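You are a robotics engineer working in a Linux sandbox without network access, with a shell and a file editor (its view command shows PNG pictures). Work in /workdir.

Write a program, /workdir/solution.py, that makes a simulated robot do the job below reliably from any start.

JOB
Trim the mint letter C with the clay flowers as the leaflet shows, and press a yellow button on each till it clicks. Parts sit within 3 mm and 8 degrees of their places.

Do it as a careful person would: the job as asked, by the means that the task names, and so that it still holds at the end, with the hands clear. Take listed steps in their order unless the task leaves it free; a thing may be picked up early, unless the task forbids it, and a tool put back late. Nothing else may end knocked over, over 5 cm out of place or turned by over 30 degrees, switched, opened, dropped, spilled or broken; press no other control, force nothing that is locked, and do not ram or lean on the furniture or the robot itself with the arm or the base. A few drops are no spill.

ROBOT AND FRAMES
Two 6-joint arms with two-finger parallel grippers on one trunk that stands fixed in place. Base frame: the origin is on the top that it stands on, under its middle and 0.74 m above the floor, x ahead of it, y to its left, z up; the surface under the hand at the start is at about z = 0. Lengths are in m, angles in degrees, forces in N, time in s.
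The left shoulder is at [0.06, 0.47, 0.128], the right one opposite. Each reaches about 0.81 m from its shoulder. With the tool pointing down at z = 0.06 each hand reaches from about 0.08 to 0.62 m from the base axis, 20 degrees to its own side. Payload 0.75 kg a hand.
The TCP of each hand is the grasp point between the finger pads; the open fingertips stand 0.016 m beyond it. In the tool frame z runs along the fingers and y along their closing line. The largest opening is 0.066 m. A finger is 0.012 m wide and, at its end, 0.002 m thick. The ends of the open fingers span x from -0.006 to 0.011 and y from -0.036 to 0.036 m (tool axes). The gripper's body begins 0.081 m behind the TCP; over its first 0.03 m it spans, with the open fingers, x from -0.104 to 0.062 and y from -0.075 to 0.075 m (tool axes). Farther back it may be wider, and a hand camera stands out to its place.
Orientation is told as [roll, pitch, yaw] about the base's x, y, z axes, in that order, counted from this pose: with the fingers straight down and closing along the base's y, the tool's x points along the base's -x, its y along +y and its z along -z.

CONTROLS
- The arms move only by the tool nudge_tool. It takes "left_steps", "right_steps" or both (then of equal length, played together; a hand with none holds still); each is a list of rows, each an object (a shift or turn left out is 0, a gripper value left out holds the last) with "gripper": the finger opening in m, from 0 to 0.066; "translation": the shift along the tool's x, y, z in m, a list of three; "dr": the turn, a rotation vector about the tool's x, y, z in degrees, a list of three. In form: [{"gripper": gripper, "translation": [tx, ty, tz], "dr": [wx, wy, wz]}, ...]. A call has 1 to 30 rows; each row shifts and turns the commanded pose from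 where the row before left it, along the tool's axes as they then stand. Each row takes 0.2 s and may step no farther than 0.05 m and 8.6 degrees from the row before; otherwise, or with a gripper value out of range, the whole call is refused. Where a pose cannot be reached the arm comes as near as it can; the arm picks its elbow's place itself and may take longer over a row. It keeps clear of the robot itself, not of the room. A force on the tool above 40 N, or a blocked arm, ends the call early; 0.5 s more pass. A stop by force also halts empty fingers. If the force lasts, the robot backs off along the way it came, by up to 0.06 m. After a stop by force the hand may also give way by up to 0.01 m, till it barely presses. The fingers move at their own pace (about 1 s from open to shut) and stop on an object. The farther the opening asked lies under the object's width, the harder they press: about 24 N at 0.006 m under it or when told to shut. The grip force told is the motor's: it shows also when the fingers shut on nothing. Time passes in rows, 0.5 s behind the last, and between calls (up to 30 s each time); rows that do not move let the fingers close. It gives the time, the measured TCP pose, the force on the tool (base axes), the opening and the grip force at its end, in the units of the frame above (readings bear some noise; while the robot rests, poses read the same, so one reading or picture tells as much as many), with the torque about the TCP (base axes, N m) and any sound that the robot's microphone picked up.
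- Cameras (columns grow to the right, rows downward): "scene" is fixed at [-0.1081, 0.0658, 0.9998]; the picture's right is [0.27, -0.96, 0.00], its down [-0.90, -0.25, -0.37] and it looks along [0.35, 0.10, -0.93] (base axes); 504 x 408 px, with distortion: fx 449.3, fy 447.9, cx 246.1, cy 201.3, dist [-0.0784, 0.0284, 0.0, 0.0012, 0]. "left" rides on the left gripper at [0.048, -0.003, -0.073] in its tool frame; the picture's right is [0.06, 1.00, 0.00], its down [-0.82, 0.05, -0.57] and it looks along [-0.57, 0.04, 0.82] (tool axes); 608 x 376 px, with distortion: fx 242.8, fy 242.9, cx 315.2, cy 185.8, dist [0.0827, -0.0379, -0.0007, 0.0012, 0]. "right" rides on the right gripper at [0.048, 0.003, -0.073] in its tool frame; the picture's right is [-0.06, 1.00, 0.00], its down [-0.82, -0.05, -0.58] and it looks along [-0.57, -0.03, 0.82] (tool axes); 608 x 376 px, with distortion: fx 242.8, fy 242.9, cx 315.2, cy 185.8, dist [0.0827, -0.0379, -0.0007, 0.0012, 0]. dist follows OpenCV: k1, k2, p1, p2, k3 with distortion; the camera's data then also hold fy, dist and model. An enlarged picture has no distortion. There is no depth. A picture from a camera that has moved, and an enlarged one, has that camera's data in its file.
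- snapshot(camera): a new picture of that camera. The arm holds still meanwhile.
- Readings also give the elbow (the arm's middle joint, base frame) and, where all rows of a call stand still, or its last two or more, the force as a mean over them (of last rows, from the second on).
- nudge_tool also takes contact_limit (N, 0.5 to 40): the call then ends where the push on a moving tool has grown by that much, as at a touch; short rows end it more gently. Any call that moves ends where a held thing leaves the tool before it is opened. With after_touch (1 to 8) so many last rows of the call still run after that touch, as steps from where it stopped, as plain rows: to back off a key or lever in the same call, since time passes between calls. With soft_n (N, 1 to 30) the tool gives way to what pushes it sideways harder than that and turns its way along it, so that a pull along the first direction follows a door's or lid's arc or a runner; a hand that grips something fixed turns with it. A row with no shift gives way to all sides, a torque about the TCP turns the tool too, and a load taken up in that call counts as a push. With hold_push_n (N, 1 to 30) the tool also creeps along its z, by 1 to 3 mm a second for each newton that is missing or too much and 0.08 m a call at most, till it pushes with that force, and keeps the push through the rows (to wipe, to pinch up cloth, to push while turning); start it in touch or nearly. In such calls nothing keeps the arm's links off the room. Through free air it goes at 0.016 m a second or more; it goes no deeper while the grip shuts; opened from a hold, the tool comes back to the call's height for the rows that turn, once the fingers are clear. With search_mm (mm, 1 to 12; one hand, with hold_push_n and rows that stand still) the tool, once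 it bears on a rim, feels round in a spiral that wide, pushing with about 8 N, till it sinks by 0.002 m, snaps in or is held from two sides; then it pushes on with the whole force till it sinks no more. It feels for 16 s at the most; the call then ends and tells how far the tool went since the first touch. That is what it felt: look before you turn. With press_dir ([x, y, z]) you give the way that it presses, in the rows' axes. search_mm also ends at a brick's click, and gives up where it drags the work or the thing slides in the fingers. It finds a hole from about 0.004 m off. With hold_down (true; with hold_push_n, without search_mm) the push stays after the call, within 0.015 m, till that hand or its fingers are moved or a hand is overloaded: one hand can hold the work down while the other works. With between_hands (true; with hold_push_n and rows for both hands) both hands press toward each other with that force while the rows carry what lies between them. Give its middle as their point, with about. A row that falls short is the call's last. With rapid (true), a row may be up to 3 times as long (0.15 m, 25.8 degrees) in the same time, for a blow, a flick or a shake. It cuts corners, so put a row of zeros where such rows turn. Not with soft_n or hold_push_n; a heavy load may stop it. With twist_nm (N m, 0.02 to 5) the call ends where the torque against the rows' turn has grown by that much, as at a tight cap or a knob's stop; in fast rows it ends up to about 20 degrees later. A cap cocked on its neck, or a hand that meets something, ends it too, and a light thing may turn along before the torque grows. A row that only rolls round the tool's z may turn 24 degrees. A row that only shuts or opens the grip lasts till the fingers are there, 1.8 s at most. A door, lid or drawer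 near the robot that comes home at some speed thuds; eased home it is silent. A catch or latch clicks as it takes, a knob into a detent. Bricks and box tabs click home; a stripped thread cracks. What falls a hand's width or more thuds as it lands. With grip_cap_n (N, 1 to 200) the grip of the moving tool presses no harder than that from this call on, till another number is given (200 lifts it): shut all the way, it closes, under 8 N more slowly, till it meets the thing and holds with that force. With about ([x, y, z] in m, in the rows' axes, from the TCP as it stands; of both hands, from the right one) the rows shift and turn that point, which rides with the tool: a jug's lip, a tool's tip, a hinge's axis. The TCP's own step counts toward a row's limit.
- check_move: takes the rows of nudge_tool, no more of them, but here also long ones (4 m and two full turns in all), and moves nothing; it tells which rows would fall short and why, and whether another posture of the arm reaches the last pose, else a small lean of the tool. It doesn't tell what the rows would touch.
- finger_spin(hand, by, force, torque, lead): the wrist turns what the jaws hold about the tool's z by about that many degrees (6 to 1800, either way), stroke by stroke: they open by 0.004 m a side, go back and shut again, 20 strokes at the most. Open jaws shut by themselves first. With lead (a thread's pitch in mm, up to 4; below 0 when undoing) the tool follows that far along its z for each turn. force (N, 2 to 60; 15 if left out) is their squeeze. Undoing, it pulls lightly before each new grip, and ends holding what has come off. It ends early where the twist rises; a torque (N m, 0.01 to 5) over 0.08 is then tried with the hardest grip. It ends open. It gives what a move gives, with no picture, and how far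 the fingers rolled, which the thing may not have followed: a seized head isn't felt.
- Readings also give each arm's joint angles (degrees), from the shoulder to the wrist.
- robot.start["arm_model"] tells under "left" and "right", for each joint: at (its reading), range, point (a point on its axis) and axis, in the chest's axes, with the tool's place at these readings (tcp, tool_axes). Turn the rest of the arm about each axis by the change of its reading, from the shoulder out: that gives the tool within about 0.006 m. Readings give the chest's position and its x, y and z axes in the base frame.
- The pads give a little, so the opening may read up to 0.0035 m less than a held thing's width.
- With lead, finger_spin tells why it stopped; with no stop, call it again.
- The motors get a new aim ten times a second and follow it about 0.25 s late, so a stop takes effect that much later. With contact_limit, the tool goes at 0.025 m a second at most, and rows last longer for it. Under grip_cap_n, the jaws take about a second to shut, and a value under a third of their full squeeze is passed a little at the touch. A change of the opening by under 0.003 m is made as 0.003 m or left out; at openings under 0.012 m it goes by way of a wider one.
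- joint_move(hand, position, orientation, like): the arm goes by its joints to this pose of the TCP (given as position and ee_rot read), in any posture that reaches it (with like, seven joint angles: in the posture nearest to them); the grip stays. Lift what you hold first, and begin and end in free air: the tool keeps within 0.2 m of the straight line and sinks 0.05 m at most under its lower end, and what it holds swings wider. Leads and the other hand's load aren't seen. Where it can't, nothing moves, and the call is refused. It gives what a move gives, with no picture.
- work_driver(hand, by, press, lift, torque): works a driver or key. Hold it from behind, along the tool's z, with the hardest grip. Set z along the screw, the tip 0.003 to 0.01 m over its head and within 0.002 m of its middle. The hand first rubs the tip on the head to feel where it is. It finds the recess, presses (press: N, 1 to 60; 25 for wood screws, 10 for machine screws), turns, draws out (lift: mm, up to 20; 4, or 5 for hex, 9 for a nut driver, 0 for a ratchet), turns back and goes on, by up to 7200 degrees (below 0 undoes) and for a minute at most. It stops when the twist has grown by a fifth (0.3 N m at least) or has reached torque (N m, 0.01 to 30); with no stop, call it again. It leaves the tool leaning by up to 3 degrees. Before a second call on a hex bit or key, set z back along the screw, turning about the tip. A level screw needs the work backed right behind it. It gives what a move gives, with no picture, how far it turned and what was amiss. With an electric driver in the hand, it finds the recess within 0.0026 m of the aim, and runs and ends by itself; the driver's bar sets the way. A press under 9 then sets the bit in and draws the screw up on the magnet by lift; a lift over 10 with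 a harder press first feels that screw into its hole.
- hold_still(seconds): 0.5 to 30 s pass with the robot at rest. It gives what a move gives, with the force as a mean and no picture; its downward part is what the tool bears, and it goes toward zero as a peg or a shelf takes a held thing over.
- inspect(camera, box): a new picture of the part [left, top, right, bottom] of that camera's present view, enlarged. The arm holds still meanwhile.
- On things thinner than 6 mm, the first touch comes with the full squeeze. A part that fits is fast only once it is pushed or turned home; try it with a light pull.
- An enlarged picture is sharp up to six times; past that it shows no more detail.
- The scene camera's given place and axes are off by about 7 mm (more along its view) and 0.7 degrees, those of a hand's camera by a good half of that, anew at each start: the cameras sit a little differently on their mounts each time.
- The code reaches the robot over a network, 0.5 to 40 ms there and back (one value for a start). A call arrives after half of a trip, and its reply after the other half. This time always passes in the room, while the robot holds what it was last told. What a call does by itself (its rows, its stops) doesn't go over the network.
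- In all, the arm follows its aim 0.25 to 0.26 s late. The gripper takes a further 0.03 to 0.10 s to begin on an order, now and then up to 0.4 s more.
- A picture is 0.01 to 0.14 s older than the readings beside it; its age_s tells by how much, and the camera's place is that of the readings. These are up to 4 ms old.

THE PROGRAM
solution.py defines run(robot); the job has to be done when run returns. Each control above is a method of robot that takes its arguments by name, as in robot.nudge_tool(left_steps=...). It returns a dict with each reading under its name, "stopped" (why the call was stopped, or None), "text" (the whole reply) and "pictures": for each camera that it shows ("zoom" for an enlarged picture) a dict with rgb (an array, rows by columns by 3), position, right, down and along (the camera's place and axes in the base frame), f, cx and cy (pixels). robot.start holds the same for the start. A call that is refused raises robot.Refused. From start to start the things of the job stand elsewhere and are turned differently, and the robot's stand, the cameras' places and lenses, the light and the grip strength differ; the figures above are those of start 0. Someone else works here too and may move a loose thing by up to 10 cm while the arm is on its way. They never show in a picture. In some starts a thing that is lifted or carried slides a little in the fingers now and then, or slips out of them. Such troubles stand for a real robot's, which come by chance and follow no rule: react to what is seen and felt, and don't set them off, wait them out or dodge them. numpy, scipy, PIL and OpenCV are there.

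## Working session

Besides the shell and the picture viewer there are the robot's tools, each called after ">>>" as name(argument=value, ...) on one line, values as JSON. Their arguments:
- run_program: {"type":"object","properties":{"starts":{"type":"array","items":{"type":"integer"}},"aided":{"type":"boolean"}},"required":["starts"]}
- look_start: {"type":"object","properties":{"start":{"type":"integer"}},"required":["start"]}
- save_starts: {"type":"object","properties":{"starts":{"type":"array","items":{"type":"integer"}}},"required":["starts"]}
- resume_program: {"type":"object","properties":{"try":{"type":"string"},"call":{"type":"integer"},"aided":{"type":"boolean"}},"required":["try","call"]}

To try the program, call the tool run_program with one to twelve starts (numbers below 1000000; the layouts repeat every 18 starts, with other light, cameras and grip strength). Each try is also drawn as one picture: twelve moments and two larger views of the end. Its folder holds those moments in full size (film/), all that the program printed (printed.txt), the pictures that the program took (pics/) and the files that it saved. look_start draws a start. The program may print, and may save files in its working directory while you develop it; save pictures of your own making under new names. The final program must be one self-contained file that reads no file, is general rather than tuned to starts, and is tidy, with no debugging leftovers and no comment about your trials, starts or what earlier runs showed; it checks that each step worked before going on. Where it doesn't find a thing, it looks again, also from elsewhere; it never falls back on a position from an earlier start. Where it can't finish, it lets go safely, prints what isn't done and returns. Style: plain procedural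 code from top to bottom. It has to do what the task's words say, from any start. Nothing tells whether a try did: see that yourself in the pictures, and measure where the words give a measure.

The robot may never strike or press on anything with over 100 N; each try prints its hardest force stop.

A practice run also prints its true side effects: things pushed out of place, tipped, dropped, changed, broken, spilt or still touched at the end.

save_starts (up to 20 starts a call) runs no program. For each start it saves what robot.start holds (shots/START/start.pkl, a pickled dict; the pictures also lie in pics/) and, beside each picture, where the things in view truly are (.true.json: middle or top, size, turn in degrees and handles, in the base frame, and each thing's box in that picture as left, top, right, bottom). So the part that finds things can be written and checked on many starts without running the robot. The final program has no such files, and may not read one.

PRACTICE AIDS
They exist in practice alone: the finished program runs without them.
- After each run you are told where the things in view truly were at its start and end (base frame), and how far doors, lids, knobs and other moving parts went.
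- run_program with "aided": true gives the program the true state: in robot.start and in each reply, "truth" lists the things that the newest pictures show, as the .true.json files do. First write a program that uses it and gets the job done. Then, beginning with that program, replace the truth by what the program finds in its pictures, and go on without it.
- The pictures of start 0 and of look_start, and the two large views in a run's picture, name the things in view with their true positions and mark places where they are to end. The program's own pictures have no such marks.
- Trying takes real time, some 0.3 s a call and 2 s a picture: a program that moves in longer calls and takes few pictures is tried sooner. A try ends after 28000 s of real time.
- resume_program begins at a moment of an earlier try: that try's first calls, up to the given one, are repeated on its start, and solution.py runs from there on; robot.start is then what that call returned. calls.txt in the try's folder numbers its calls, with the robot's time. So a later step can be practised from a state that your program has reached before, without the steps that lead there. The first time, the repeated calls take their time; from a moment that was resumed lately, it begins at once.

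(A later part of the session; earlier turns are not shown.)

View /workdir/v/a.png

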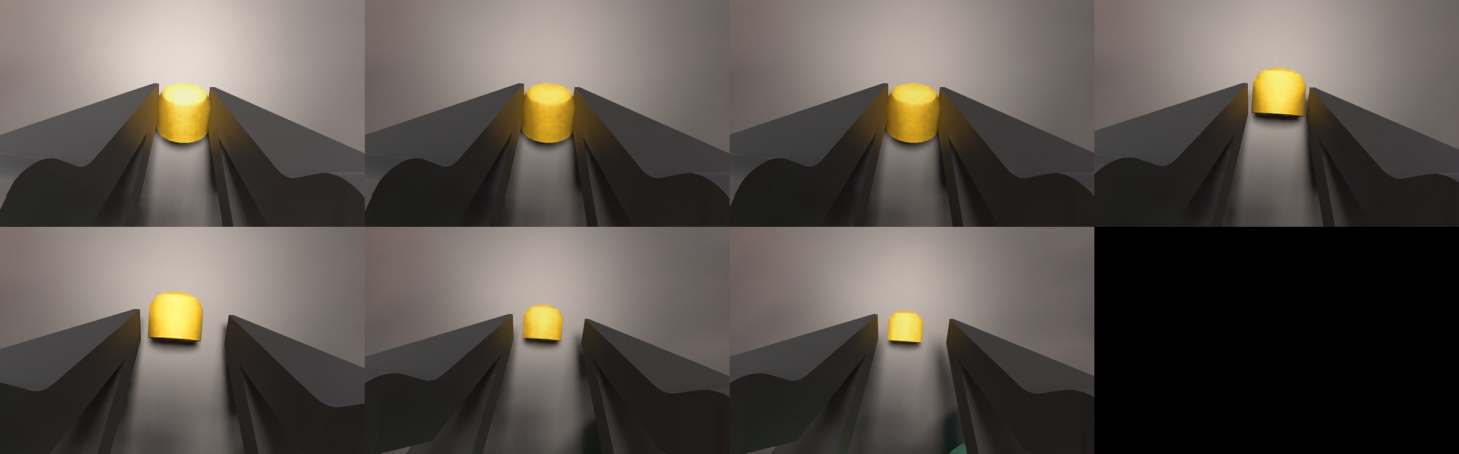

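```bash
cd /workdir && ls && cat build.sh && wc -l src/*.py && cat src/a_geo.py src/b_see.py
```

```text
btn.pkl
build.sh
c1.py
cal1.py
cal2.py
cal3.pkl
cal3.py
cal4.py
dev.py
e1.py
e2.py
e3.py
e4.py
e5.py
e6.py
e7.py
ed.py
f1.py
f2.py
f3.py
f4.py
f5.py
h1.py
h2.py
h3.py
h4.py
h5.py
inj_drop.py
inj_slip.py
inj_t.py
j1.py
j2.py
k1.py
k2.py
k3.py
k4.py
kin0.py
l1.py
last.sh
letter0.pkl
letter1.pkl
lg.sh
lib0.py
m1.py
m2.py
mont.py
old
orbit.pkl
pic.py
pics
q.py
recs.pkl
rp.py
runs
s1.py
s2.py
shots
solution.py
src
src_018
start0
summ.py
t1.py
t2.py
t3.py
t4.py
t5.py
tail.py
u1.py
u2.py
u3.py
u4.py
u5.py
v
vis0.py
w1.py
w2.py
w3.py
w4.py
w5.py
w6.py
w7.py
#!/bin/bash
# usage: [INJ=file] build.sh [run_dir call]
cd /workdir
if [ -n "$1" ]; then R="RESUME=('$1',$2)"; else R="RESUME=()"; fi
(cat src/*.py; echo "$R"; cat tail.py; [ -n "$INJ" ] && cat $INJ) > solution.py; python3 -m pyflakes solution.py 2>/dev/null | head; python3 -c "import ast;ast.parse(open('/workdir/solution.py').read())"
  172 src/a_geo.py
  130 src/b_see.py
  187 src/c_arm.py
  336 src/d_find.py
  282 src/e_plan.py
  210 src/f_act.py
  142 src/g_run.py
   46 src/z_log.py
 1505 total
"""Trims the mint letter C with the clay flowers as the leaflet shows and presses a button onto each.

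Things are located by fitting their outlines to the hand cameras' pictures. Every fit also corrects a model of
the arms' joint errors, and the last millimetres of each move are steered by sight. Lengths are in m and angles
in radians. A hand's pose is that of the point between its fingertips.
"""
from itertools import islice

import cv2
import numpy as np
from scipy.ndimage import gaussian_filter1d
from scipy.spatial.transform import Rotation

# The leaflet's design, in the order of its steps: peg (counted from the C's upper end), size and colour.
# Every flower has a petal pointing the way that the C opens.
DESIGN = [(4, "large", "pink"), (2, "large", "purple"), (0, "large", "white"),
          (5, "small", "purple"), (3, "small", "white"), (1, "small", "pink")]
BUTTONS = [(peg, "button", "yellow") for peg in range(6)]

WIDTH = {"large": 0.049, "small": 0.034, "button": 0.016}
FLOWER_HEIGHT, BUTTON_HEIGHT = 0.009, 0.0132
MIDDLE = {"large": FLOWER_HEIGHT / 2, "small": FLOWER_HEIGHT / 2, "button": BUTTON_HEIGHT / 2}
BUTTON_PROFILE = [(0.008, 0), (0.008, 0.0092), (0.00655, 0.0118), (0.0035, BUTTON_HEIGHT)]
LETTER_HEIGHT, LETTER_BEVEL = 0.032, 0.0012
PEG_HEIGHT = 0.016
STROKE = 0.026
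LEAFLET_WIDTH, LEAFLET_DEPTH, LEAFLET_HEIGHT, LEAFLET_LEAN = 0.42, 0.193, 0.265, np.radians(27)

HANDS = ("left", "right")
OPEN = 0.066
TRAVEL_HEIGHT = 0.07
UP = np.array([0.0, 0.0, 1.0])
POINTING_DOWN = np.diag([-1.0, 1.0, -1.0])
inv = np.linalg.inv
norm = np.linalg.norm


# ---- Geometry ----

def turn(vector):
    return cv2.Rodrigues(np.asarray(vector, float))[0]


def turn_of(matrix):
    return Rotation.from_matrix(matrix).as_rotvec()


def frame(rotation=None, origin=(0, 0, 0)):
    pose = np.eye(4)
    pose[:3, :3] = np.eye(3) if rotation is None else rotation
    pose[:3, 3] = origin
    return pose


def upright(origin, yaw=0.0):
    return frame(turn(UP * yaw), origin)


def yaw_of(pose):
    return np.arctan2(pose[1, 0], pose[0, 0])


def tilt_of(pose):
    return np.arccos(np.clip(pose[2, 2], -1, 1))


def raised(pose, by):
    return frame(None, UP * by) @ pose


def nudge(shift):
    """The change of pose given by three lengths and a rotation vector."""
    return frame(turn(shift[3:]), shift[:3])


def spread_of(lengths, degrees):
    """The covariance of such a change."""
    return np.diag(np.r_[np.broadcast_to(lengths, 3), np.radians(np.broadcast_to(degrees, 3))] ** 2)


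def apply(pose, points):
    return np.asarray(points) @ pose[:3, :3].T + pose[:3, 3]


def squared_up(axes):
    u, _, v = np.linalg.svd(np.array(axes, float).T)
    return u @ v


def wrap(angle, period=2 * np.pi):
    return (angle + period / 2) % period - period / 2


def pose_error(goal, pose):
    return np.r_[goal[:3, 3] - pose[:3, 3], turn_of(goal[:3, :3] @ pose[:3, :3].T)]


# ---- Shapes: edge curves that run anticlockwise round a thing ----

def arc(radius, height, angles):
    return np.c_[radius * np.cos(angles), radius * np.sin(angles), np.full(len(angles), height)]


def circle(radius, height, count):
    return arc(radius, height, np.arange(count) * 2 * np.pi / count)


def resampled(line, count):
    """Evenly spaced points along a line."""
    length = np.r_[0, np.cumsum(norm(np.diff(line, axis=0), axis=1))]
    return np.array([np.interp(np.linspace(0, length[-1], count), length, column) for column in line.T]).T


def shape_of(curves, rounding=0.0, bevel=0.0, convex=False):
    """With rounding, a curve is the middle line of a round edge of that radius; with bevel, a bevel's lower crease."""
    tangents = np.vstack([np.gradient(curve, axis=0) for curve in curves])
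    tangents /= norm(tangents, axis=1)[:, None]
    return {"points": np.vstack(curves), "tangents": tangents, "convex": convex,
            "bevel": bevel * (UP - np.cross(tangents, UP)),
            "rounding": np.repeat(np.broadcast_to(rounding, len(curves)), [len(curve) for curve in curves])}


def letter_spine(count):
    """Evenly spaced points on the middle line of the C's top face. It opens toward +x."""
    return resampled(arc(1, 0, np.radians(np.linspace(48, 312, 2000))) * [0.054, 0.072, 0] + [0.0089, 0, 0], count)


def letter_shape():
    spine = letter_spine(90)
    outward = (spine - [0.0089, 0, 0]) / np.array([0.054, 0.072, 1]) ** 2
    outward /= norm(outward, axis=1)[:, None]
    ends = []
    for centre, side in ((spine[-1], outward[-1]), (spine[0], -outward[0])):
        angles = np.arctan2(side[1], side[0]) + np.linspace(0.15, np.pi - 0.15, 26)
        sixteen_sided = STROKE * np.cos(np.pi / 16) / np.cos(wrap(angles - np.pi / 16, np.pi / 8))
        ends.append(centre + arc(sixteen_sided, 0, angles))
    curves = [spine + STROKE * outward, ends[0], (spine - STROKE * outward)[::-2], ends[1]]
    return shape_of([curve - LETTER_BEVEL * UP for curve in curves], bevel=LETTER_BEVEL)


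def flower_shape(radius, tip_radius):
    rounding = 0.0038
    tip = arc(tip_radius - rounding, FLOWER_HEIGHT / 2, np.radians(np.linspace(-54, 54, 7))) + [radius - tip_radius, 0, 0]
    petals = [tip @ turn(UP * k * np.pi / 6).T for k in range(12)]
    return shape_of(petals + [circle(0.0034, FLOWER_HEIGHT, 12)[::-1]], [rounding] * 12 + [0])


def body_of(kind):
    """Points that span a part."""
    heights = (0, BUTTON_HEIGHT - 0.002) if kind == "button" else (0.003, 0.006)
    return np.vstack([circle(WIDTH[kind] / 2 + 0.0005, height, 16) for height in heights])


def finger_corners(opening, side):
    """The line round a fingertip as its camera sees it: down the outer edge, along the end, up the inner edge."""
    corners = np.array([[0.0096, 0.0133, -0.025], [0.0051, 0.0011, 0], [0.0051, -0.0001, 0],
                        [-0.0051, -0.0001, 0.0002], [-0.0107, 0.0014, -0.015]])
    return (corners + [0, opening / 2, 0]) * [1, side, 1]


def finger_shape(opening):
    curves = []
    for side in (1, -1):
        corners = finger_corners(opening, side)
        curves += [np.linspace(corners[k], corners[k + 1], 12)[1:-1][::side] for k in (0, 2, 3)]
    return shape_of(curves)


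SPINE = letter_spine(41)
PEGS = letter_spine(6)
SHAPES = {"letter": letter_shape(), "large": flower_shape(0.0251, 0.0051), "small": flower_shape(0.0176, 0.004),
          "button": shape_of([circle(radius, height, 48) for radius, height in BUTTON_PROFILE], convex=True)}


# ---- Pictures ----

# For each colour: log(red / green) and log(blue / green), and the mix of channels that sets it off best.
COLOURS = {"white": ((0.05, -0.03), (1, -1, 1)), "mint": ((-0.30, -0.20), (0, 1, 0)),
           "pink": ((0.40, 0.12), (2, -2, 0)), "purple": ((0.28, 0.44), (0, -1.5, 1.5)),
           "yellow": ((0.15, -0.85), (0.5, 0.5, -1))}


def view_of(picture):
    rgb = picture["rgb"].astype(np.float32)
    glare = rgb.max(2) > 248
    tint = np.log((rgb[..., [0, 2]] + 4) / (rgb[..., [1]] + 4)) * np.where(glare, 1.8, 1)[..., None]
    nearest = np.argmin([((tint - own) ** 2).sum(2) for own, _ in COLOURS.values()], 0)
    return {"rgb": rgb, "colour": np.where(rgb.max(2) > 45, nearest, -1), "glare": glare,
            "clear": np.ones(rgb.shape[:2], np.uint8),
            "focus": np.array([picture["f"], picture.get("fy", picture["f"])]),
            "centre": np.array([picture["cx"], picture["cy"]]), "dist": picture.get("dist", [0] * 5),
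            "camera": frame(squared_up([picture["right"], picture["down"], picture["along"]]), picture["position"])}


def shows(view, *colours):
    return np.isin(view["colour"], [list(COLOURS).index(colour) for colour in colours])


def project(view, points):
    """The pixels of points given in the camera's frame."""
    flat = points[..., :2] / np.maximum(points[..., 2:], 1e-3)
    square = np.minimum((flat ** 2).sum(-1, keepdims=True), 2.5)
    k1, k2, p1, p2, k3 = view["dist"]
    flat = flat * (1 + square * (k1 + square * (k2 + square * k3)) + 2 * (np.clip(flat, -2, 2) @ [p2, p1])[..., None])
    return np.clip((flat + square * [p2, p1]) * view["focus"] + view["centre"], -9e3, 9e3)


def sample(image, pixels):
    return cv2.remap(image, pixels.astype(np.float32), None, cv2.INTER_LINEAR)


def sample_mask(mask, pixels):
    return cv2.remap(mask.astype(np.uint8), pixels.astype(np.float32), None, cv2.INTER_NEAREST) > 0


def hiding(view, *bodies):
    """The view without what lies behind these convex bodies, given as points in the camera's frame."""
    clear = view["clear"].copy()
    for points in bodies:
        hull = cv2.convexHull(np.round(project(view, points)).astype(np.int32))
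        cv2.fillConvexPoly(clear, hull, 0)
        cv2.polylines(clear, [hull], True, 0, 4)
    return dict(view, clear=clear)


def outline(view, shape, pose):
    """A shape's visible edge points: their pixels, their outward normals and how far a nudge moves them outward."""
    tangents = shape["tangents"]
    bulge = np.cross(tangents, inv(pose)[:3, 3] - shape["points"])
    points = shape["points"] + bulge * (shape["rounding"] / norm(bulge, axis=1))[:, None]
    points += shape["bevel"] * ((shape["bevel"] * bulge).sum(1) > 0)[:, None]
    if shape["convex"]:
        hull = cv2.convexHull(project(view, apply(pose, points)).astype(np.float32), returnPoints=False)[:, 0]
        ring = resampled(points[np.r_[hull, hull[0]]], 4 * 56 + 1)
        points, tangents = ring[2::4], ring[1::4] - ring[3::4]
    pixels = project(view, apply(pose, points))
    slopes = np.stack([project(view, apply(pose, points + 1e-5 * axis)) - pixels for axis in np.eye(3)], 2) / 1e-5
    normals = np.einsum("nij,nj->ni", slopes, tangents) @ [[0, 1], [-1, 0]]
    normals /= norm(normals, axis=1)[:, None] + 1e-12
    pull = np.einsum("ni,nij->nj", normals, slopes)
    clear = sample_mask(view["clear"], np.stack([pixels - 3 * normals, pixels + 3 * normals])).all(0)
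    return pixels[clear], normals[clear], np.hstack([pull, np.cross(points, pull)])[clear]


def edge_layers(view, colour):
    """The image whose fall marks an edge of this colour, and the pixels that may lie inside and outside it."""
    clear = view["clear"] > 0
    if colour == "dark":
        return -3 * view["rgb"].max(2), view["rgb"].max(2) < 90, clear
    inside, outside = shows(view, colour), clear
    if colour == "mint":
        outside = shows(view, "mint", "white") | (view["colour"] < 0)
    elif colour == "yellow":
        deep_yellow = cv2.blur(view["rgb"] @ np.float32([0, 0.42, -1]), (3, 3)) > 2.3
        outside = cv2.erode(deep_yellow.astype(np.uint8), np.ones((5, 5))) == 0
    else:
        inside |= view["glare"]
    return view["rgb"] @ np.float32(COLOURS[colour][1]), inside & clear, outside & clear


def edge_offsets(layers, pixels, normals, reach):
    """How far along each normal the picture's edge lies, within reach; NaN where there is none."""
    steps = np.arange(-reach.max() - 4, reach.max() + 4, 0.5)
    lines = pixels[:, None] + steps[:, None] * normals[:, None]
    contrast, inside, outside = layers
    fall = -gaussian_filter1d(sample(contrast, lines), 1.8, axis=1, order=1)
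    fits = np.roll(sample_mask(inside, lines), 4, 1) & np.roll(sample_mask(outside, lines), -4, 1)
    peak = fits & (fall > 2) & (fall >= np.roll(fall, 1, 1)) & (fall > np.roll(fall, -1, 1))
    score = np.where(peak & (np.abs(steps) <= reach[:, None]), fall / (1 + (steps / reach[:, None]) ** 2), 0)
    best, row = np.clip(score.argmax(1), 1, len(steps) - 2), np.arange(len(pixels))
    before, at, after = (fall[row, best + k] for k in (-1, 0, 1))
    offsets = steps[best] + 0.25 * (before - after) / np.minimum(before - 2 * at + after, -1e-6)
    return np.where(score.max(1) > 0, offsets, np.nan)


def fit(view, shape, colour, guess, spread, reach, starts=(np.zeros(6),)):
    """Fits a shape's pose in the camera's frame to the edges within reach, from each of the nudges in starts.

    The guess has the covariance spread. The result tells what share of the visible outline agrees.
    """
    layers, results = edge_layers(view, colour), []
    for shift in starts:
        left, agreeing = spread, np.zeros(1, bool)
        for distance in reach * 0.65 ** np.arange(9):
            pixels, normals, pull = outline(view, shape, guess @ nudge(shift))
            if len(pixels) < 12:
                agreeing = np.zeros(1, bool)
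                break
            pull[:, :3] = pull[:, :3] @ turn(shift[3:]).T
            per_mm = norm(pull[:, :3], axis=1) / 1000
            span = np.clip(distance * 1000 * per_mm, 1.5 + 0.5 * per_mm, 60)
            offsets = edge_offsets(layers, pixels, normals, span)
            agreeing, found = np.abs(offsets) < 0.6 + 0.3 * per_mm, np.isfinite(offsets)
            wanted = np.nan_to_num(offsets) + pull @ shift
            for _ in range(4):
                weight = found / (1 + ((wanted - pull @ shift) / (0.3 * span)) ** 2)
                weight *= min(1, 30 / max(found.sum(), 1)) / (0.2 ** 2 + (0.06 * per_mm) ** 2)
                left = inv(inv(spread) + pull.T @ (pull * weight[:, None]))
                shift = left @ (pull.T @ (weight * wanted))
        results.append({"pose": guess @ nudge(shift), "shift": shift, "spread": left,
                        "count": agreeing.sum(), "share": agreeing.mean()})
    return max(results, key=lambda result: result["share"] * result["count"])
```

```bash
cd /workdir && cat src/c_arm.py src/d_find.py
```

```text
# ---- Arms ----

JOINTS = [0, 1, 3, 4, 5, 6]
FINGERTIPS = frame(None, (0.004, 0, 0.014))
STIFFNESS = np.array([np.inf, 300, 400, np.inf, np.inf, np.inf])


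def new_arm(robot, hand, faults):
    """faults holds the estimated errors of the six joint readings and the sag of shoulder and elbow."""
    start = robot.start
    model = start["arm_model"][hand]
    chest = frame(squared_up(start["chest axes"]), start["chest position"])
    axes = np.array(model["axis"])[JOINTS] @ chest[:3, :3].T
    arm = {"robot": robot, "hand": hand, "faults": faults, "zero": np.radians(model["at"])[JOINTS],
           "axes": axes / norm(axes, axis=1)[:, None], "points": apply(chest, np.array(model["point"])[JOINTS]),
           "tool": chest @ frame(squared_up(model["tool_axes"]), model["tcp"]) @ FINGERTIPS,
           "lag": np.zeros((2, 6)), "aim": None, "held": None, "clicked": False, "calibrated": False}
    arm["shoulder"] = arm["points"][1]
    take_readings(arm, start)
    arm["mount"] = inv(arm["read pose"]) @ view_of(start["pictures"][hand])["camera"]
    return arm


def forward(arm, joints, faults=None):
    """The hand's pose and Jacobian at these joint readings: as it is read or, with faults, as it truly is."""
    angles = joints - arm["zero"]
    if faults is not None:
        angles = angles + faults[:6]
        angles[1:3] += faults[6:] * np.sin([joints[1] + 0.2, joints[1] + joints[2]])
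    pose, axes, points = np.eye(4), [], []
    for axis, point, angle in zip(arm["axes"], arm["points"], angles):
        axes.append(pose[:3, :3] @ axis)
        points.append(apply(pose, point))
        rotation = turn(axis * angle)
        pose = pose @ frame(rotation, point - rotation @ point)
    pose = pose @ arm["tool"]
    return pose, np.hstack([np.cross(axes, pose[:3, 3] - points), axes]).T


def inverse(arm, goal, joints, faults=None):
    for _ in range(30):
        pose, jacobian = forward(arm, joints, faults)
        error = pose_error(goal, pose)
        if norm(error) < 2e-5:
            break
        step = np.linalg.solve(jacobian.T @ jacobian + 1e-6 * np.eye(6), jacobian.T @ error)
        joints = joints + step / max(1, np.abs(step).max() / 0.3)
    return joints


def hand_of(arm):
    return forward(arm, arm["joints"], arm["faults"])[0]


def take_readings(arm, reply):
    hand = arm["hand"]
    rotation = Rotation.from_euler("xyz", reply[hand + "_ee_rot"], degrees=True).as_matrix()
    arm["read pose"] = frame(rotation @ POINTING_DOWN, reply[hand + "_position"]) @ FINGERTIPS
    arm["joints"] = inverse(arm, arm["read pose"], np.radians(reply[hand + "_joint angles"])[JOINTS])
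    arm["opening"], arm["gripping"] = reply[hand + "_gripper_width"], reply[hand + "_grip_force"] > 6
    arm["clicked"] |= any(sound in (reply.get("heard") or "") for sound in ("snap", "click"))


def command(arm, rows):
    reply = arm["robot"].nudge_tool(**{arm["hand"] + "_steps": rows})
    take_readings(arm, reply)
    if reply["stopped"]:
        arm["aim"] = arm["read pose"] if "now the measured" in reply["stopped"] else None
        raise RuntimeError(f"the {arm['hand']} arm was stopped: {reply['stopped']}")


def reset_aim(arm):
    """Commands the pose that the arm has, so that the commanded pose is known."""
    arm["aim"] = forward(arm, arm["joints"] + usual_lag(arm, arm["joints"]).mean(0))[0]
    tool = arm["aim"] @ inv(FINGERTIPS)
    orientation = Rotation.from_matrix(tool[:3, :3] @ POINTING_DOWN).as_euler("xyz", degrees=True)
    take_readings(arm, arm["robot"].joint_move(hand=arm["hand"], position=tool[:3, 3].tolist(),
                                               orientation=orientation.tolist(),
                                               like=np.insert(np.degrees(arm["joints"]), 2, 0).tolist()))


def usual_lag(arm, joints):
    """How far each joint's aim has to lead it, for falling and for rising angles."""
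    reach = norm((forward(arm, joints)[0][:3, 3] - arm["shoulder"])[:2])
    return np.radians([[-0.1, -0.6 - 3.5 * reach, -0.6, -0.1, -0.2, -0.15],
                       [0.13, 0.15 - 0.9 * reach, -0.05, 0.07, 0.2, 0.2]])


def send(arm, aims, grip=None):
    """Takes the commanded pose through these poses."""
    rows = []
    for aim in aims:
        step = FINGERTIPS @ inv(arm["aim"]) @ aim @ inv(FINGERTIPS)
        parts = int(max(norm(step[:3, 3]) / 0.048, norm(turn_of(step[:3, :3])) / 0.148)) + 1
        part = turn_of(step[:3, :3]) / parts
        rows += [{"translation": (turn(-k * part) @ step[:3, 3] / parts).tolist(), "dr": np.degrees(part).tolist()}
                 for k in range(parts)]
        arm["aim"] = aim
    if grip is not None and not arm["held"]:
        rows[0]["gripper"] = float(min(grip, OPEN))
    for first in range(0, len(rows), 30):
        command(arm, rows[first:first + 30])


def follow(arm, path, grip=None, free=True):
    """Takes the joints through these readings, each led by its lag in the way that it turns.

    A joint at rest is aimed at the middle of its dead band, where it doesn't creep. Free moves teach the lag.
    """
    if arm["aim"] is None:
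        reset_aim(arm)
    aims, last = [], arm["joints"]
    way, moved = np.zeros(6, int), np.zeros(6, bool)
    for joints in path:
        turning = np.abs(joints - last) > np.radians(0.02)
        way, last = np.where(turning, joints > last, way), np.where(turning, joints, last)
        moved |= turning
        lag = usual_lag(arm, joints) + arm["lag"]
        aims.append(forward(arm, joints + np.where(moved, lag[way, range(6)], lag.mean(0)))[0])
    send(arm, aims + aims[-1:] * 2 * int(moved.any()) + [forward(arm, path[-1] + lag.mean(0))[0]], grip)
    short = np.where(moved & free, path[-1] - arm["joints"], 0).clip(-0.01, 0.01)
    arm["lag"][way, range(6)] += 0.7 * short
    arm["lag"][1 - way, range(6)] += 0.2 * short
    if free and np.abs(path[-1] - arm["joints"]).max() > 0.05:
        arm["aim"] = None
    dbg('short', arm['hand'], len(path), np.degrees(path[-1] - arm["joints"]), np.round(ROBOT.last[arm['hand'] + '_force']), ROBOT.last.get('heard', ''))


def posture_of(arm, pose):
    """A hand pose as bearing and distance from the shoulder, height, wrist roll and two leans."""
    offset = pose[:2, 3] - arm["shoulder"][:2]
    bearing = np.arctan2(offset[1], offset[0])
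    yaw, pitch, roll = Rotation.from_matrix(pose[:3, :3] @ POINTING_DOWN).as_euler("ZYX")
    return np.array([bearing, norm(offset), pose[2, 3], wrap(yaw - bearing), pitch, roll])


def pose_of(arm, posture):
    bearing, distance, height, twist, pitch, roll = posture
    rotation = Rotation.from_euler("ZYX", [bearing + twist, pitch, roll]).as_matrix() @ POINTING_DOWN
    return frame(rotation, arc(distance, height, [bearing])[0] + arm["shoulder"] * [1, 1, 0])


def go(arm, goal, grip=None, pace=0.035):
    """Moves the hand to a pose, easing in and out, at most pace a row."""
    start = posture_of(arm, hand_of(arm))
    change = posture_of(arm, goal) - start
    size = max(norm(change[:3] * [start[1], 1, 1]) / pace, norm([change[0] + change[3], *change[4:]]) / 0.13,
               abs(change[3]) / 0.15, 1e-3)
    count = int(np.ceil(size + 2 * min(1, size ** 0.5)))
    ramp = np.minimum(np.minimum(np.arange(count) + 1, 0.5 * (count - np.arange(count)) ** 1.5), 2.5)
    path = [arm["joints"]]
    for share in np.cumsum(ramp) / ramp.sum():
        path.append(inverse(arm, pose_of(arm, start + share * change), path[-1], arm["faults"]))
    follow(arm, path[1:], grip)


def swing_of(arm):
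    """How the fingertips move for each unit that they rise when the shoulder alone turns."""
    way = forward(arm, arm["joints"], arm["faults"])[1][:3, 1]
    return way / way[2]


def steer(arm, shift, slack=0.0005, free=True):
    """Shifts the fingertips a little. The wrist turns only in jerks and is left alone, like a joint with little to do.

    The height may be off by slack.
    """
    jacobian = forward(arm, arm["joints"], arm["faults"])[1][:3]
    change = np.r_[np.linalg.solve(jacobian[:, :3], shift), 0, 0, 0]
    change[np.abs(change) * norm(jacobian[:2], axis=0) < [0.0003, np.inf, 0.0005, 0, 0, 0]] = 0
    rise = shift[2] - jacobian[2] @ change
    change[1] = rise / jacobian[2, 1] if abs(rise) > slack else 0
    dbg('steer', shift * 1e3, np.degrees(change[:3]))
    shares = np.linspace(0, 1, 3 + int(abs(shift[2]) / 0.004))[1:]
    follow(arm, [arm["joints"] + share * change for share in shares], free=free)


def push_down(arm, force):
    """Winds shoulder and elbow up so that the fingertips push down about this much harder."""
    change = -force * forward(arm, arm["joints"])[1][2] / STIFFNESS
    follow(arm, [arm["joints"] + share * change for share in (0.4, 0.7, 1, 1)], free=False)


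def set_grip(arm, opening):
    command(arm, [{"gripper": float(min(opening, OPEN))}])


# ---- Locating things ----

CELL = 0.002
MAP_ORIGIN = np.array([-0.11, -0.6])
MAP = np.dstack(np.meshgrid(MAP_ORIGIN[0] + CELL * np.arange(435), MAP_ORIGIN[1] + CELL * np.arange(600)))
FAULT_DOUBT = np.radians([0.7, 1, 1, 2, 2.5, 3, 0.8, 0.8])
FAULT_DRIFT = np.radians([0.03, 0.04, 0.05, 0.12, 0.12, 0.15, 0, 0])
# Ways in which a part may lie: its tilt, how many headings to try, the doubt of both in degrees, and how likely it is.
BUTTON_LIES = [(0, 1, [3, 3], 0.08), (180, 1, [3, 3], 0.05), (90, 12, [20, 2], 0.05), (40, 8, [15, 15], 0), (130, 8, [15, 15], 0)]
FLOWER_LIES = [(0, 1, [3, 3], 0.08), (20, 8, [12, 12], 0), (45, 8, [15, 15], 0)]
PETAL_STARTS = [np.radians([0, 0, 0, 0, 0, yaw]) for yaw in (0, -10, 10)]


def new_job(robot):
    """The state holds each arm's faults and the letter's x, y and yaw; doubt is its covariance."""
    state = np.zeros(19)
    return {"robot": robot, "state": state, "doubt": np.diag(np.r_[FAULT_DOUBT, FAULT_DOUBT, 1, 1, 1] ** 2),
            "arms": {hand: new_arm(robot, hand, state[8 * k:8 * k + 8]) for k, hand in enumerate(HANDS)},
            "last joints": None, "letter seen": False, "leaflet": None, "working": None, "loose": [], "placed": set(),
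            "tried": []}


def letter_of(state):
    return upright([*state[16:18], LETTER_HEIGHT], state[18])


def seat_of(letter, kind, peg):
    """The pose in which a part is to end on its peg."""
    return letter @ upright(PEGS[peg] + UP * (FLOWER_HEIGHT if kind == "button" else 0))


def loosen_letter(job, length, degrees):
    job["doubt"][16:, 16:] += np.diag([length, length, np.radians(degrees)]) ** 2


def look(arm, around=None, size=0.0):
    """A picture from the hand's camera, with the fingers masked; enlarged if a point in its frame is given."""
    if around is None:
        picture = arm["robot"].snapshot(camera=arm["hand"])["pictures"][arm["hand"]]
    else:
        lens = view_of(arm["robot"].start["pictures"][arm["hand"]])
        half = size / 2 * lens["focus"][0] / around[2]
        middle = np.clip(project(lens, around), half, np.array(lens["clear"].shape[::-1]) - half)
        box = np.r_[middle - half, middle + half].astype(int).tolist()
        picture = arm["robot"].inspect(camera=arm["hand"], box=box)["pictures"]["zoom"]
    view = without_fingers(dict(view_of(picture), arm=arm, joints=arm["joints"], opening=arm["opening"]))
    if around is None and arm["held"]:
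        return hiding(view, apply(arm["held"]["pose"], body_of(arm["held"]["kind"])))
    return view


def close_look(arm, place, size=0.07):
    """An enlarged picture of a part that lies about at this place."""
    return look(arm, apply(inv(hand_of(arm) @ arm["mount"]), place + 0.005 * UP), size)


def without_fingers(view):
    bodies = []
    for side in (1, -1):
        outer, tip, near, far, inner = finger_corners(view["opening"], side)
        outer, inner, aside = tip + 2.1 * (outer - tip), far + 4.7 * (inner - far), np.array([0, 0.12 * side, 0])
        bodies += [[tip, near, far, inner, outer], [outer, inner, inner + aside, outer + aside]]
    view = dict(view, clear=np.ones_like(view["clear"]))
    return hiding(view, *[apply(inv(view["arm"]["mount"]), body) for body in bodies])


def camera_of(view, state=None):
    """Where the camera truly stood."""
    arm = view["arm"]
    faults = arm["faults"] if state is None else state[8 * HANDS.index(arm["hand"]):][:8]
    return forward(arm, view["joints"], faults)[0] @ arm["mount"]


def calibrate_mount(arm, views):
    """Finds how the camera sits on the hand from the fingertips, which stay dark in all the views."""
    view = dict(views[0], rgb=np.percentile([v["rgb"] for v in views], 70, axis=0).astype(np.float32),
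                clear=np.ones_like(views[0]["clear"]))
    starts = [np.array([x, 0, z, 0, 0, 0]) for x in (-0.004, 0.004) for z in (-0.005, 0.005)]
    guess = inv(view["camera"]) @ forward(arm, view["joints"])[0]
    found = fit(view, finger_shape(view["opening"]), "dark", guess, spread_of(0.005, 0.2), 0.006, starts)
    if found["share"] > 0.8:
        arm["mount"], arm["calibrated"] = inv(found["pose"]), True


def observe(job, view, kind, colour, place_of, slack, reach, starts=(np.zeros(6),), least=25):
    """Fits a thing expected at place_of(state) and corrects the state by it, as in a Kalman filter.

    Returns the thing's pose, or None if the picture doesn't show it there.
    """
    state, first = job["state"], 8 * HANDS.index(view["arm"]["hand"])
    guess = inv(camera_of(view)) @ place_of(state)
    slopes = np.zeros((6, len(state)))
    for k in [*range(first, first + 8), 16, 17, 18]:
        changed = state + 1e-4 * np.eye(len(state))[k]
        slopes[:, k] = pose_error(inv(camera_of(view, changed) @ guess) @ place_of(changed), np.eye(4)) / 1e-4
    doubt = job["doubt"].copy()
    if view["joints"] is not job["last joints"]:
        doubt[first:first + 8, first:first + 8] += np.diag(FAULT_DRIFT ** 2)
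    spread = slopes @ doubt @ slopes.T + slack
    found = fit(view, SHAPES[kind], colour, guess, spread, reach, starts)
    dbg('fit', kind, round(found['share'], 2), found['count'], round(found["shift"] @ inv(spread) @ found["shift"], 1))
    if found["share"] < 0.6 or found["count"] < least or found["shift"] @ inv(spread) @ found["shift"] > 40:
        return None
    gain = doubt @ slopes.T @ inv(spread)
    state += gain @ found["shift"]
    job["doubt"], job["last joints"] = doubt - gain @ (spread - found["spread"]) @ gain.T, view["joints"]
    return camera_of(view) @ found["pose"]


def overhead(view, height):
    """For each cell of the map, its pixel in the view and whether the view shows it."""
    points = apply(inv(camera_of(view)), np.dstack([MAP, np.full(MAP.shape[:2], height)]))
    pixels = project(view, points).astype(np.float32)
    return pixels, sample_mask(view["clear"], pixels) & (points[..., 2] > 0.02)


def best_match(image, template_at, yaws):
    """The score, place and yaw at which a template, a function of points in its own frame, suits the map best."""
    best = (-np.inf, None, None)
    for yaw in yaws:
        template = template_at(yaw).astype(np.float32)
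        half = len(template) // 2
        padded = cv2.copyMakeBorder(image.astype(np.float32), half, half, half, half, cv2.BORDER_CONSTANT)
        _, score, _, cell = cv2.minMaxLoc(cv2.matchTemplate(padded, template, cv2.TM_CCORR))
        if score > best[0]:
            best = (score, MAP_ORIGIN + CELL * np.array(cell), yaw)
    return best


def template_points(size, yaw):
    line = CELL * np.arange(-int(size / 2 / CELL), int(size / 2 / CELL) + 1)
    return np.dstack(np.meshgrid(line, line)) @ turn(UP * yaw)[:2, :2]


def beside_letter(points):
    """How far points in the letter's frame lie outside its outline."""
    return norm(points[..., None, :2] - SPINE[:, :2], axis=-1).min(-1) - STROKE


def without_placed(job, view, steps):
    letter = inv(camera_of(view)) @ letter_of(job["state"])
    return hiding(view, *[apply(seat_of(letter, kind, peg), body_of(kind)) for peg, kind, _ in steps])


def track_letter(job, view, least=15):
    """Corrects the state by the letter's outline and by the flowers on it. Returns whether the view shows either."""
    seen = [observe(job, without_placed(job, view, job["placed"]), "letter", "mint", letter_of,
                    spread_of(0.0001, 0.1), 0.008, least=least)]
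    view = without_placed(job, view, job["placed"] & set(BUTTONS))
    for peg, kind, colour in sorted(job["placed"] & set(DESIGN)):
        seen.append(observe(job, view, kind, colour, lambda state: seat_of(letter_of(state), kind, peg),
                            spread_of([0.0005, 0.0005, 0.001], [3, 3, 4]), 0.003, least=45))
    return any(pose is not None for pose in seen)


def find_letter(job, view):
    """Searches a whole view for the letter. Returns whether it is found."""
    pixels, seen = overhead(view, LETTER_HEIGHT)
    mint = sample_mask(shows(view, "mint"), pixels) & seen
    table = sample_mask(shows(view, "white") | (view["colour"] < 0), pixels) & seen
    paper = table & (sample(view["rgb"][..., 1].copy(), pixels) > 170)
    if mint.sum() * CELL ** 2 < 0.003:
        return False

    def template_at(yaw):
        gap = beside_letter(template_points(0.24, yaw))
        return np.where(gap < 0, 1, np.where(gap < 0.012, -0.5, 0))

    _, place, yaw = best_match(mint * 1.0 - table - paper * 0.5, template_at, np.radians(np.arange(0, 360, 6)))
    kept = job["state"].copy(), job["doubt"].copy()
    job["state"][16:] = *place, yaw
    loosen_letter(job, 0.1, 30)
    found = track_letter(job, view, 70 - 4 * len(job["placed"] & set(DESIGN)))
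    if not found:
        job["state"][:], job["doubt"] = kept
    job["letter seen"] |= found
    return found


def find_leaflet(job, views):
    """Finds the middle of the bright sheet's lower edge, with x pointing behind it."""
    total, count = 0, 1e-6
    for view in views:
        pixels, seen = overhead(view, 0.002)
        paper = shows(view, "white") & (view["rgb"][..., 1] > 1.5 * np.median(view["rgb"][..., 1][view["clear"] > 0]))
        total, count = total + np.where(sample_mask(paper, pixels), 1, -1) * seen, count + seen

    def template_at(yaw):
        x, y = np.abs(template_points(0.5, yaw) - [0.012, 0]).transpose(2, 0, 1)
        sheet = (x < 0.012) & (y < LEAFLET_WIDTH / 2)
        before = (template_points(0.5, yaw)[..., 0] < 0.008) & (x < 0.036) & (y < LEAFLET_WIDTH / 2 + 0.03) & ~sheet
        return sheet / sheet.sum() - before / before.sum()

    score, place, yaw = best_match(total / count, template_at, np.radians(np.arange(-45, 46, 1.5)))
    if score > 0.7:
        job["leaflet"] = upright([*place, 0], yaw)
    return score


def leaflet_shadow(job, eye):
    """The part of the map that the leaflet hides from a point."""
    back = LEAFLET_HEIGHT * np.tan(LEAFLET_LEAN)
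    corners = apply(job["leaflet"], [[x, side * (LEAFLET_WIDTH / 2 + 0.008), z] for side in (1, -1)
                                     for x, z in ((-0.004, 0), (back, LEAFLET_HEIGHT), (LEAFLET_DEPTH, 0))])
    shadow = eye[:2] + (corners - eye)[:, :2] * eye[2] / np.maximum(eye[2] - corners[:, 2:], 0.005)
    hull = cv2.convexHull(np.round((shadow - MAP_ORIGIN) / CELL).astype(np.int32))
    return cv2.fillConvexPoly(np.zeros(MAP.shape[:2], np.uint8), hull, 1) > 0


def is_loose(job, part):
    """Whether something seen lies within reach and is not one of the parts already put on."""
    place, letter = part["place"], letter_of(job["state"])
    return (place[0] > -0.07 and min(norm((place - arm["shoulder"])[:2]) for arm in job["arms"].values()) < 0.68
            and not any(colour == part["colour"] and norm((apply(letter, PEGS[peg]) - place)[:2]) < 0.015
                        for peg, _, colour in job["placed"]))


def spot_parts(job, view):
    """The blobs in a view that may be loose flowers or buttons. Those of an odd shape are of no kind."""
    pixels, seen = overhead(view, 0.005)
    eye = camera_of(view)[:3, 3]
    seen &= ~leaflet_shadow(job, eye) & (norm(MAP - eye[:2], axis=2) < 2.2 * eye[2])
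    if not seen.any():
        return []
    light = sample(view["rgb"][..., 2].copy(), pixels)
    ground = cv2.medianBlur(np.where(seen, light, np.median(light[seen])).astype(np.uint8), 51) * 1.0
    border = cv2.dilate((~seen).astype(np.uint8), np.ones((3, 3))) > 0
    letter, parts = letter_of(job["state"]), []
    for colour in ("white", "pink", "purple", "yellow"):
        mask = sample_mask(shows(view, colour), pixels) & seen
        if colour == "white":
            mask &= light > np.minimum(1.45 * ground, 0.5 * ground + 120) + 5
        mask = cv2.morphologyEx(mask.astype(np.uint8), cv2.MORPH_OPEN, np.ones((2, 2)), anchor=(0, 0))
        for contour in cv2.findContours(mask, cv2.RETR_EXTERNAL, cv2.CHAIN_APPROX_NONE)[0]:
            if len(contour) < 14:
                continue
            hull = cv2.convexHull(contour)
            cell, axes, _ = cv2.minAreaRect(hull)
            width, length = CELL * (np.sort(axes) + 0.7)
            place, height = MAP_ORIGIN + CELL * np.array(cell), 0.0
            on_top = eye + (np.r_[place, 0.005] - eye) * (eye[2] - LETTER_HEIGHT - 0.005) / (eye[2] - 0.005)
            if beside_letter(apply(inv(letter), on_top)) < 0:
                place, height, width = on_top[:2], LETTER_HEIGHT, width * (eye[2] - on_top[2]) / (eye[2] - 0.005)
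            kind = "button" if colour == "yellow" else "large" if width > 0.0415 else "small"
            filled = cv2.fillConvexPoly(np.zeros_like(mask), hull, 1) > 0
            misfit = abs(np.log(width / WIDTH[kind])) + 1 - mask[filled].mean()
            cut = border[contour[:, 0, 1], contour[:, 0, 0]].mean() > 0.05
            regular = misfit < 0.45 and length < (2.4 if kind == "button" else 1.5) * WIDTH[kind]
            if regular or (width > 0.3 * WIDTH[kind] and 0.75 < length / WIDTH[kind] < 2.4):
                parts.append({"kind": kind if regular else None, "colour": colour, "place": np.r_[place, height],
                              "doubt": misfit + 0.3 * cut + norm(place - eye[:2]) / 2 + eye[2] / 2})
    return [part for part in parts if is_loose(job, part)]


def hole_agrees(view, pose):
    """Whether a button at this pose before the camera shows its hole as it should: 1 if so, -1 if not, else 0."""
    facing = pose[:3, 2] @ pose[:3, 3] / norm(pose[:3, 3])
    rings = np.stack([circle(radius, BUTTON_HEIGHT * (facing < 0), 24) for radius in (0.0018, 0.0047)])
    inner, outer = np.median(sample(view["rgb"][..., 0].copy(), project(view, apply(pose, rings))), 1)
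    dark = inner < 0.85 * outer
    return 0 if abs(facing) < 0.3 else (1 if dark else -1) if facing > 0 else -int(dark)


def study_part(view, part):
    """The part with the pose in which its outline best suits an enlarged picture; None if it suits in none."""
    kind, camera, options = part["kind"], camera_of(view), []
    for tilt, count, doubt, likely in BUTTON_LIES if kind == "button" else FLOWER_LIES:
        for heading in np.arange(count) * 2 * np.pi / count:
            guess = (upright(part["place"] + UP * MIDDLE[kind], heading) @ frame(turn([0, np.radians(tilt), 0]))
                     @ upright(-UP * MIDDLE[kind]))
            found = fit(view, SHAPES[kind], part["colour"], inv(camera) @ guess, spread_of(0.015, [*doubt, 15]), 0.005,
                        PETAL_STARTS[:1 if kind == "button" else 3])
            pose = camera @ found["pose"]
            if found["share"] > 0.65 and found["count"] > 25 and -0.012 < pose[2, 3] < 0.07:
                hole = hole_agrees(view, found["pose"]) if kind == "button" else 0
                options.append((found["share"] + likely + 0.2 * hole, tilt, pose))
    dbg('study', kind, [(round(o[0], 2), o[1], round(np.degrees(tilt_of(o[2]))), round(o[2][2, 3] * 1e3)) for o in sorted(options, key=lambda o: -o[0])[:3]])
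    if not options:
        return None
    _, tilt, pose = max(options, key=lambda option: option[0])
    ground = LETTER_HEIGHT * (pose[2, 3] > LETTER_HEIGHT / 2)
    if tilt == 0 and tilt_of(pose) < 0.12 and abs(pose[2, 3] - ground) < 0.005:
        return dict(part, place=np.r_[pose[:2, 3], ground], lie=upright([*pose[:2, 3], ground], yaw_of(pose)), askew=False)
    return dict(part, place=apply(pose, UP * MIDDLE[kind]) - UP * MIDDLE[kind], lie=pose, askew=True)


def parts_like(parts, kind, colour):
    return [part for part in parts if (part["kind"], part["colour"]) == (kind, colour)]


def note_parts(job, parts):
    """Adds spotted parts to those known; of two sightings of one part the surer one stays."""
    for part in (part for part in parts if part["kind"]):
        same = [known for known in job["loose"] if known["colour"] == part["colour"]
                and norm((known["place"] - part["place"])[:2]) < 0.015 + WIDTH[part["kind"]] / 2]
        if not same:
            job["loose"].append(part)
        elif part["doubt"] < same[0]["doubt"]:
            same[0].clear()
            same[0].update(part)


def look_closely(job, arm, place, kind, colour):
    """The parts that an enlarged picture shows at a place. One of this kind and colour counts if its outline fits."""
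    view, parts = close_look(arm, place, 0.09), []
    for blob in spot_parts(job, view):
        if norm((blob["place"] - place)[:2]) < 0.025:
            part = study_part(view, dict(blob, kind=kind)) if blob["colour"] == colour else None
            if part or not parts_like([blob], kind, colour):
                parts.append(part or blob)
    return [part for part in parts if is_loose(job, part)]


def look_round(job, arm, place, within, kind, colour):
    """Notes anew the loose parts in view. Returns those of this kind and colour that a closer look round a place proves."""
    view = look(arm)
    track_letter(job, view)
    camera = camera_of(view)

    def plainly_seen(part):
        rim = project(view, apply(inv(camera), part["place"] + circle(0.03, 0.005, 12)))
        return norm((part["place"] - camera[:3, 3])[:2]) < camera[2, 3] and sample_mask(view["clear"], rim[None]).all()

    job["loose"] = [part for part in job["loose"] if not plainly_seen(part)]
    checked = []
    for blob in spot_parts(job, view):
        distance = norm((blob["place"] - place)[:2])
        if (blob["kind"] and distance < within) or (blob["colour"] == colour != "yellow" and distance < 2.5 * within):
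            checked += look_closely(job, arm, blob["place"], kind, colour)
        elif kind == "button" or not parts_like([blob], kind, colour):
            note_parts(job, [blob])
    note_parts(job, checked)
    dbg('round', [(p['kind'], p['colour'], np.round(p['place'] * 1e3).tolist(), p.get('askew')) for p in checked])
    return parts_like(checked, kind, colour)
```

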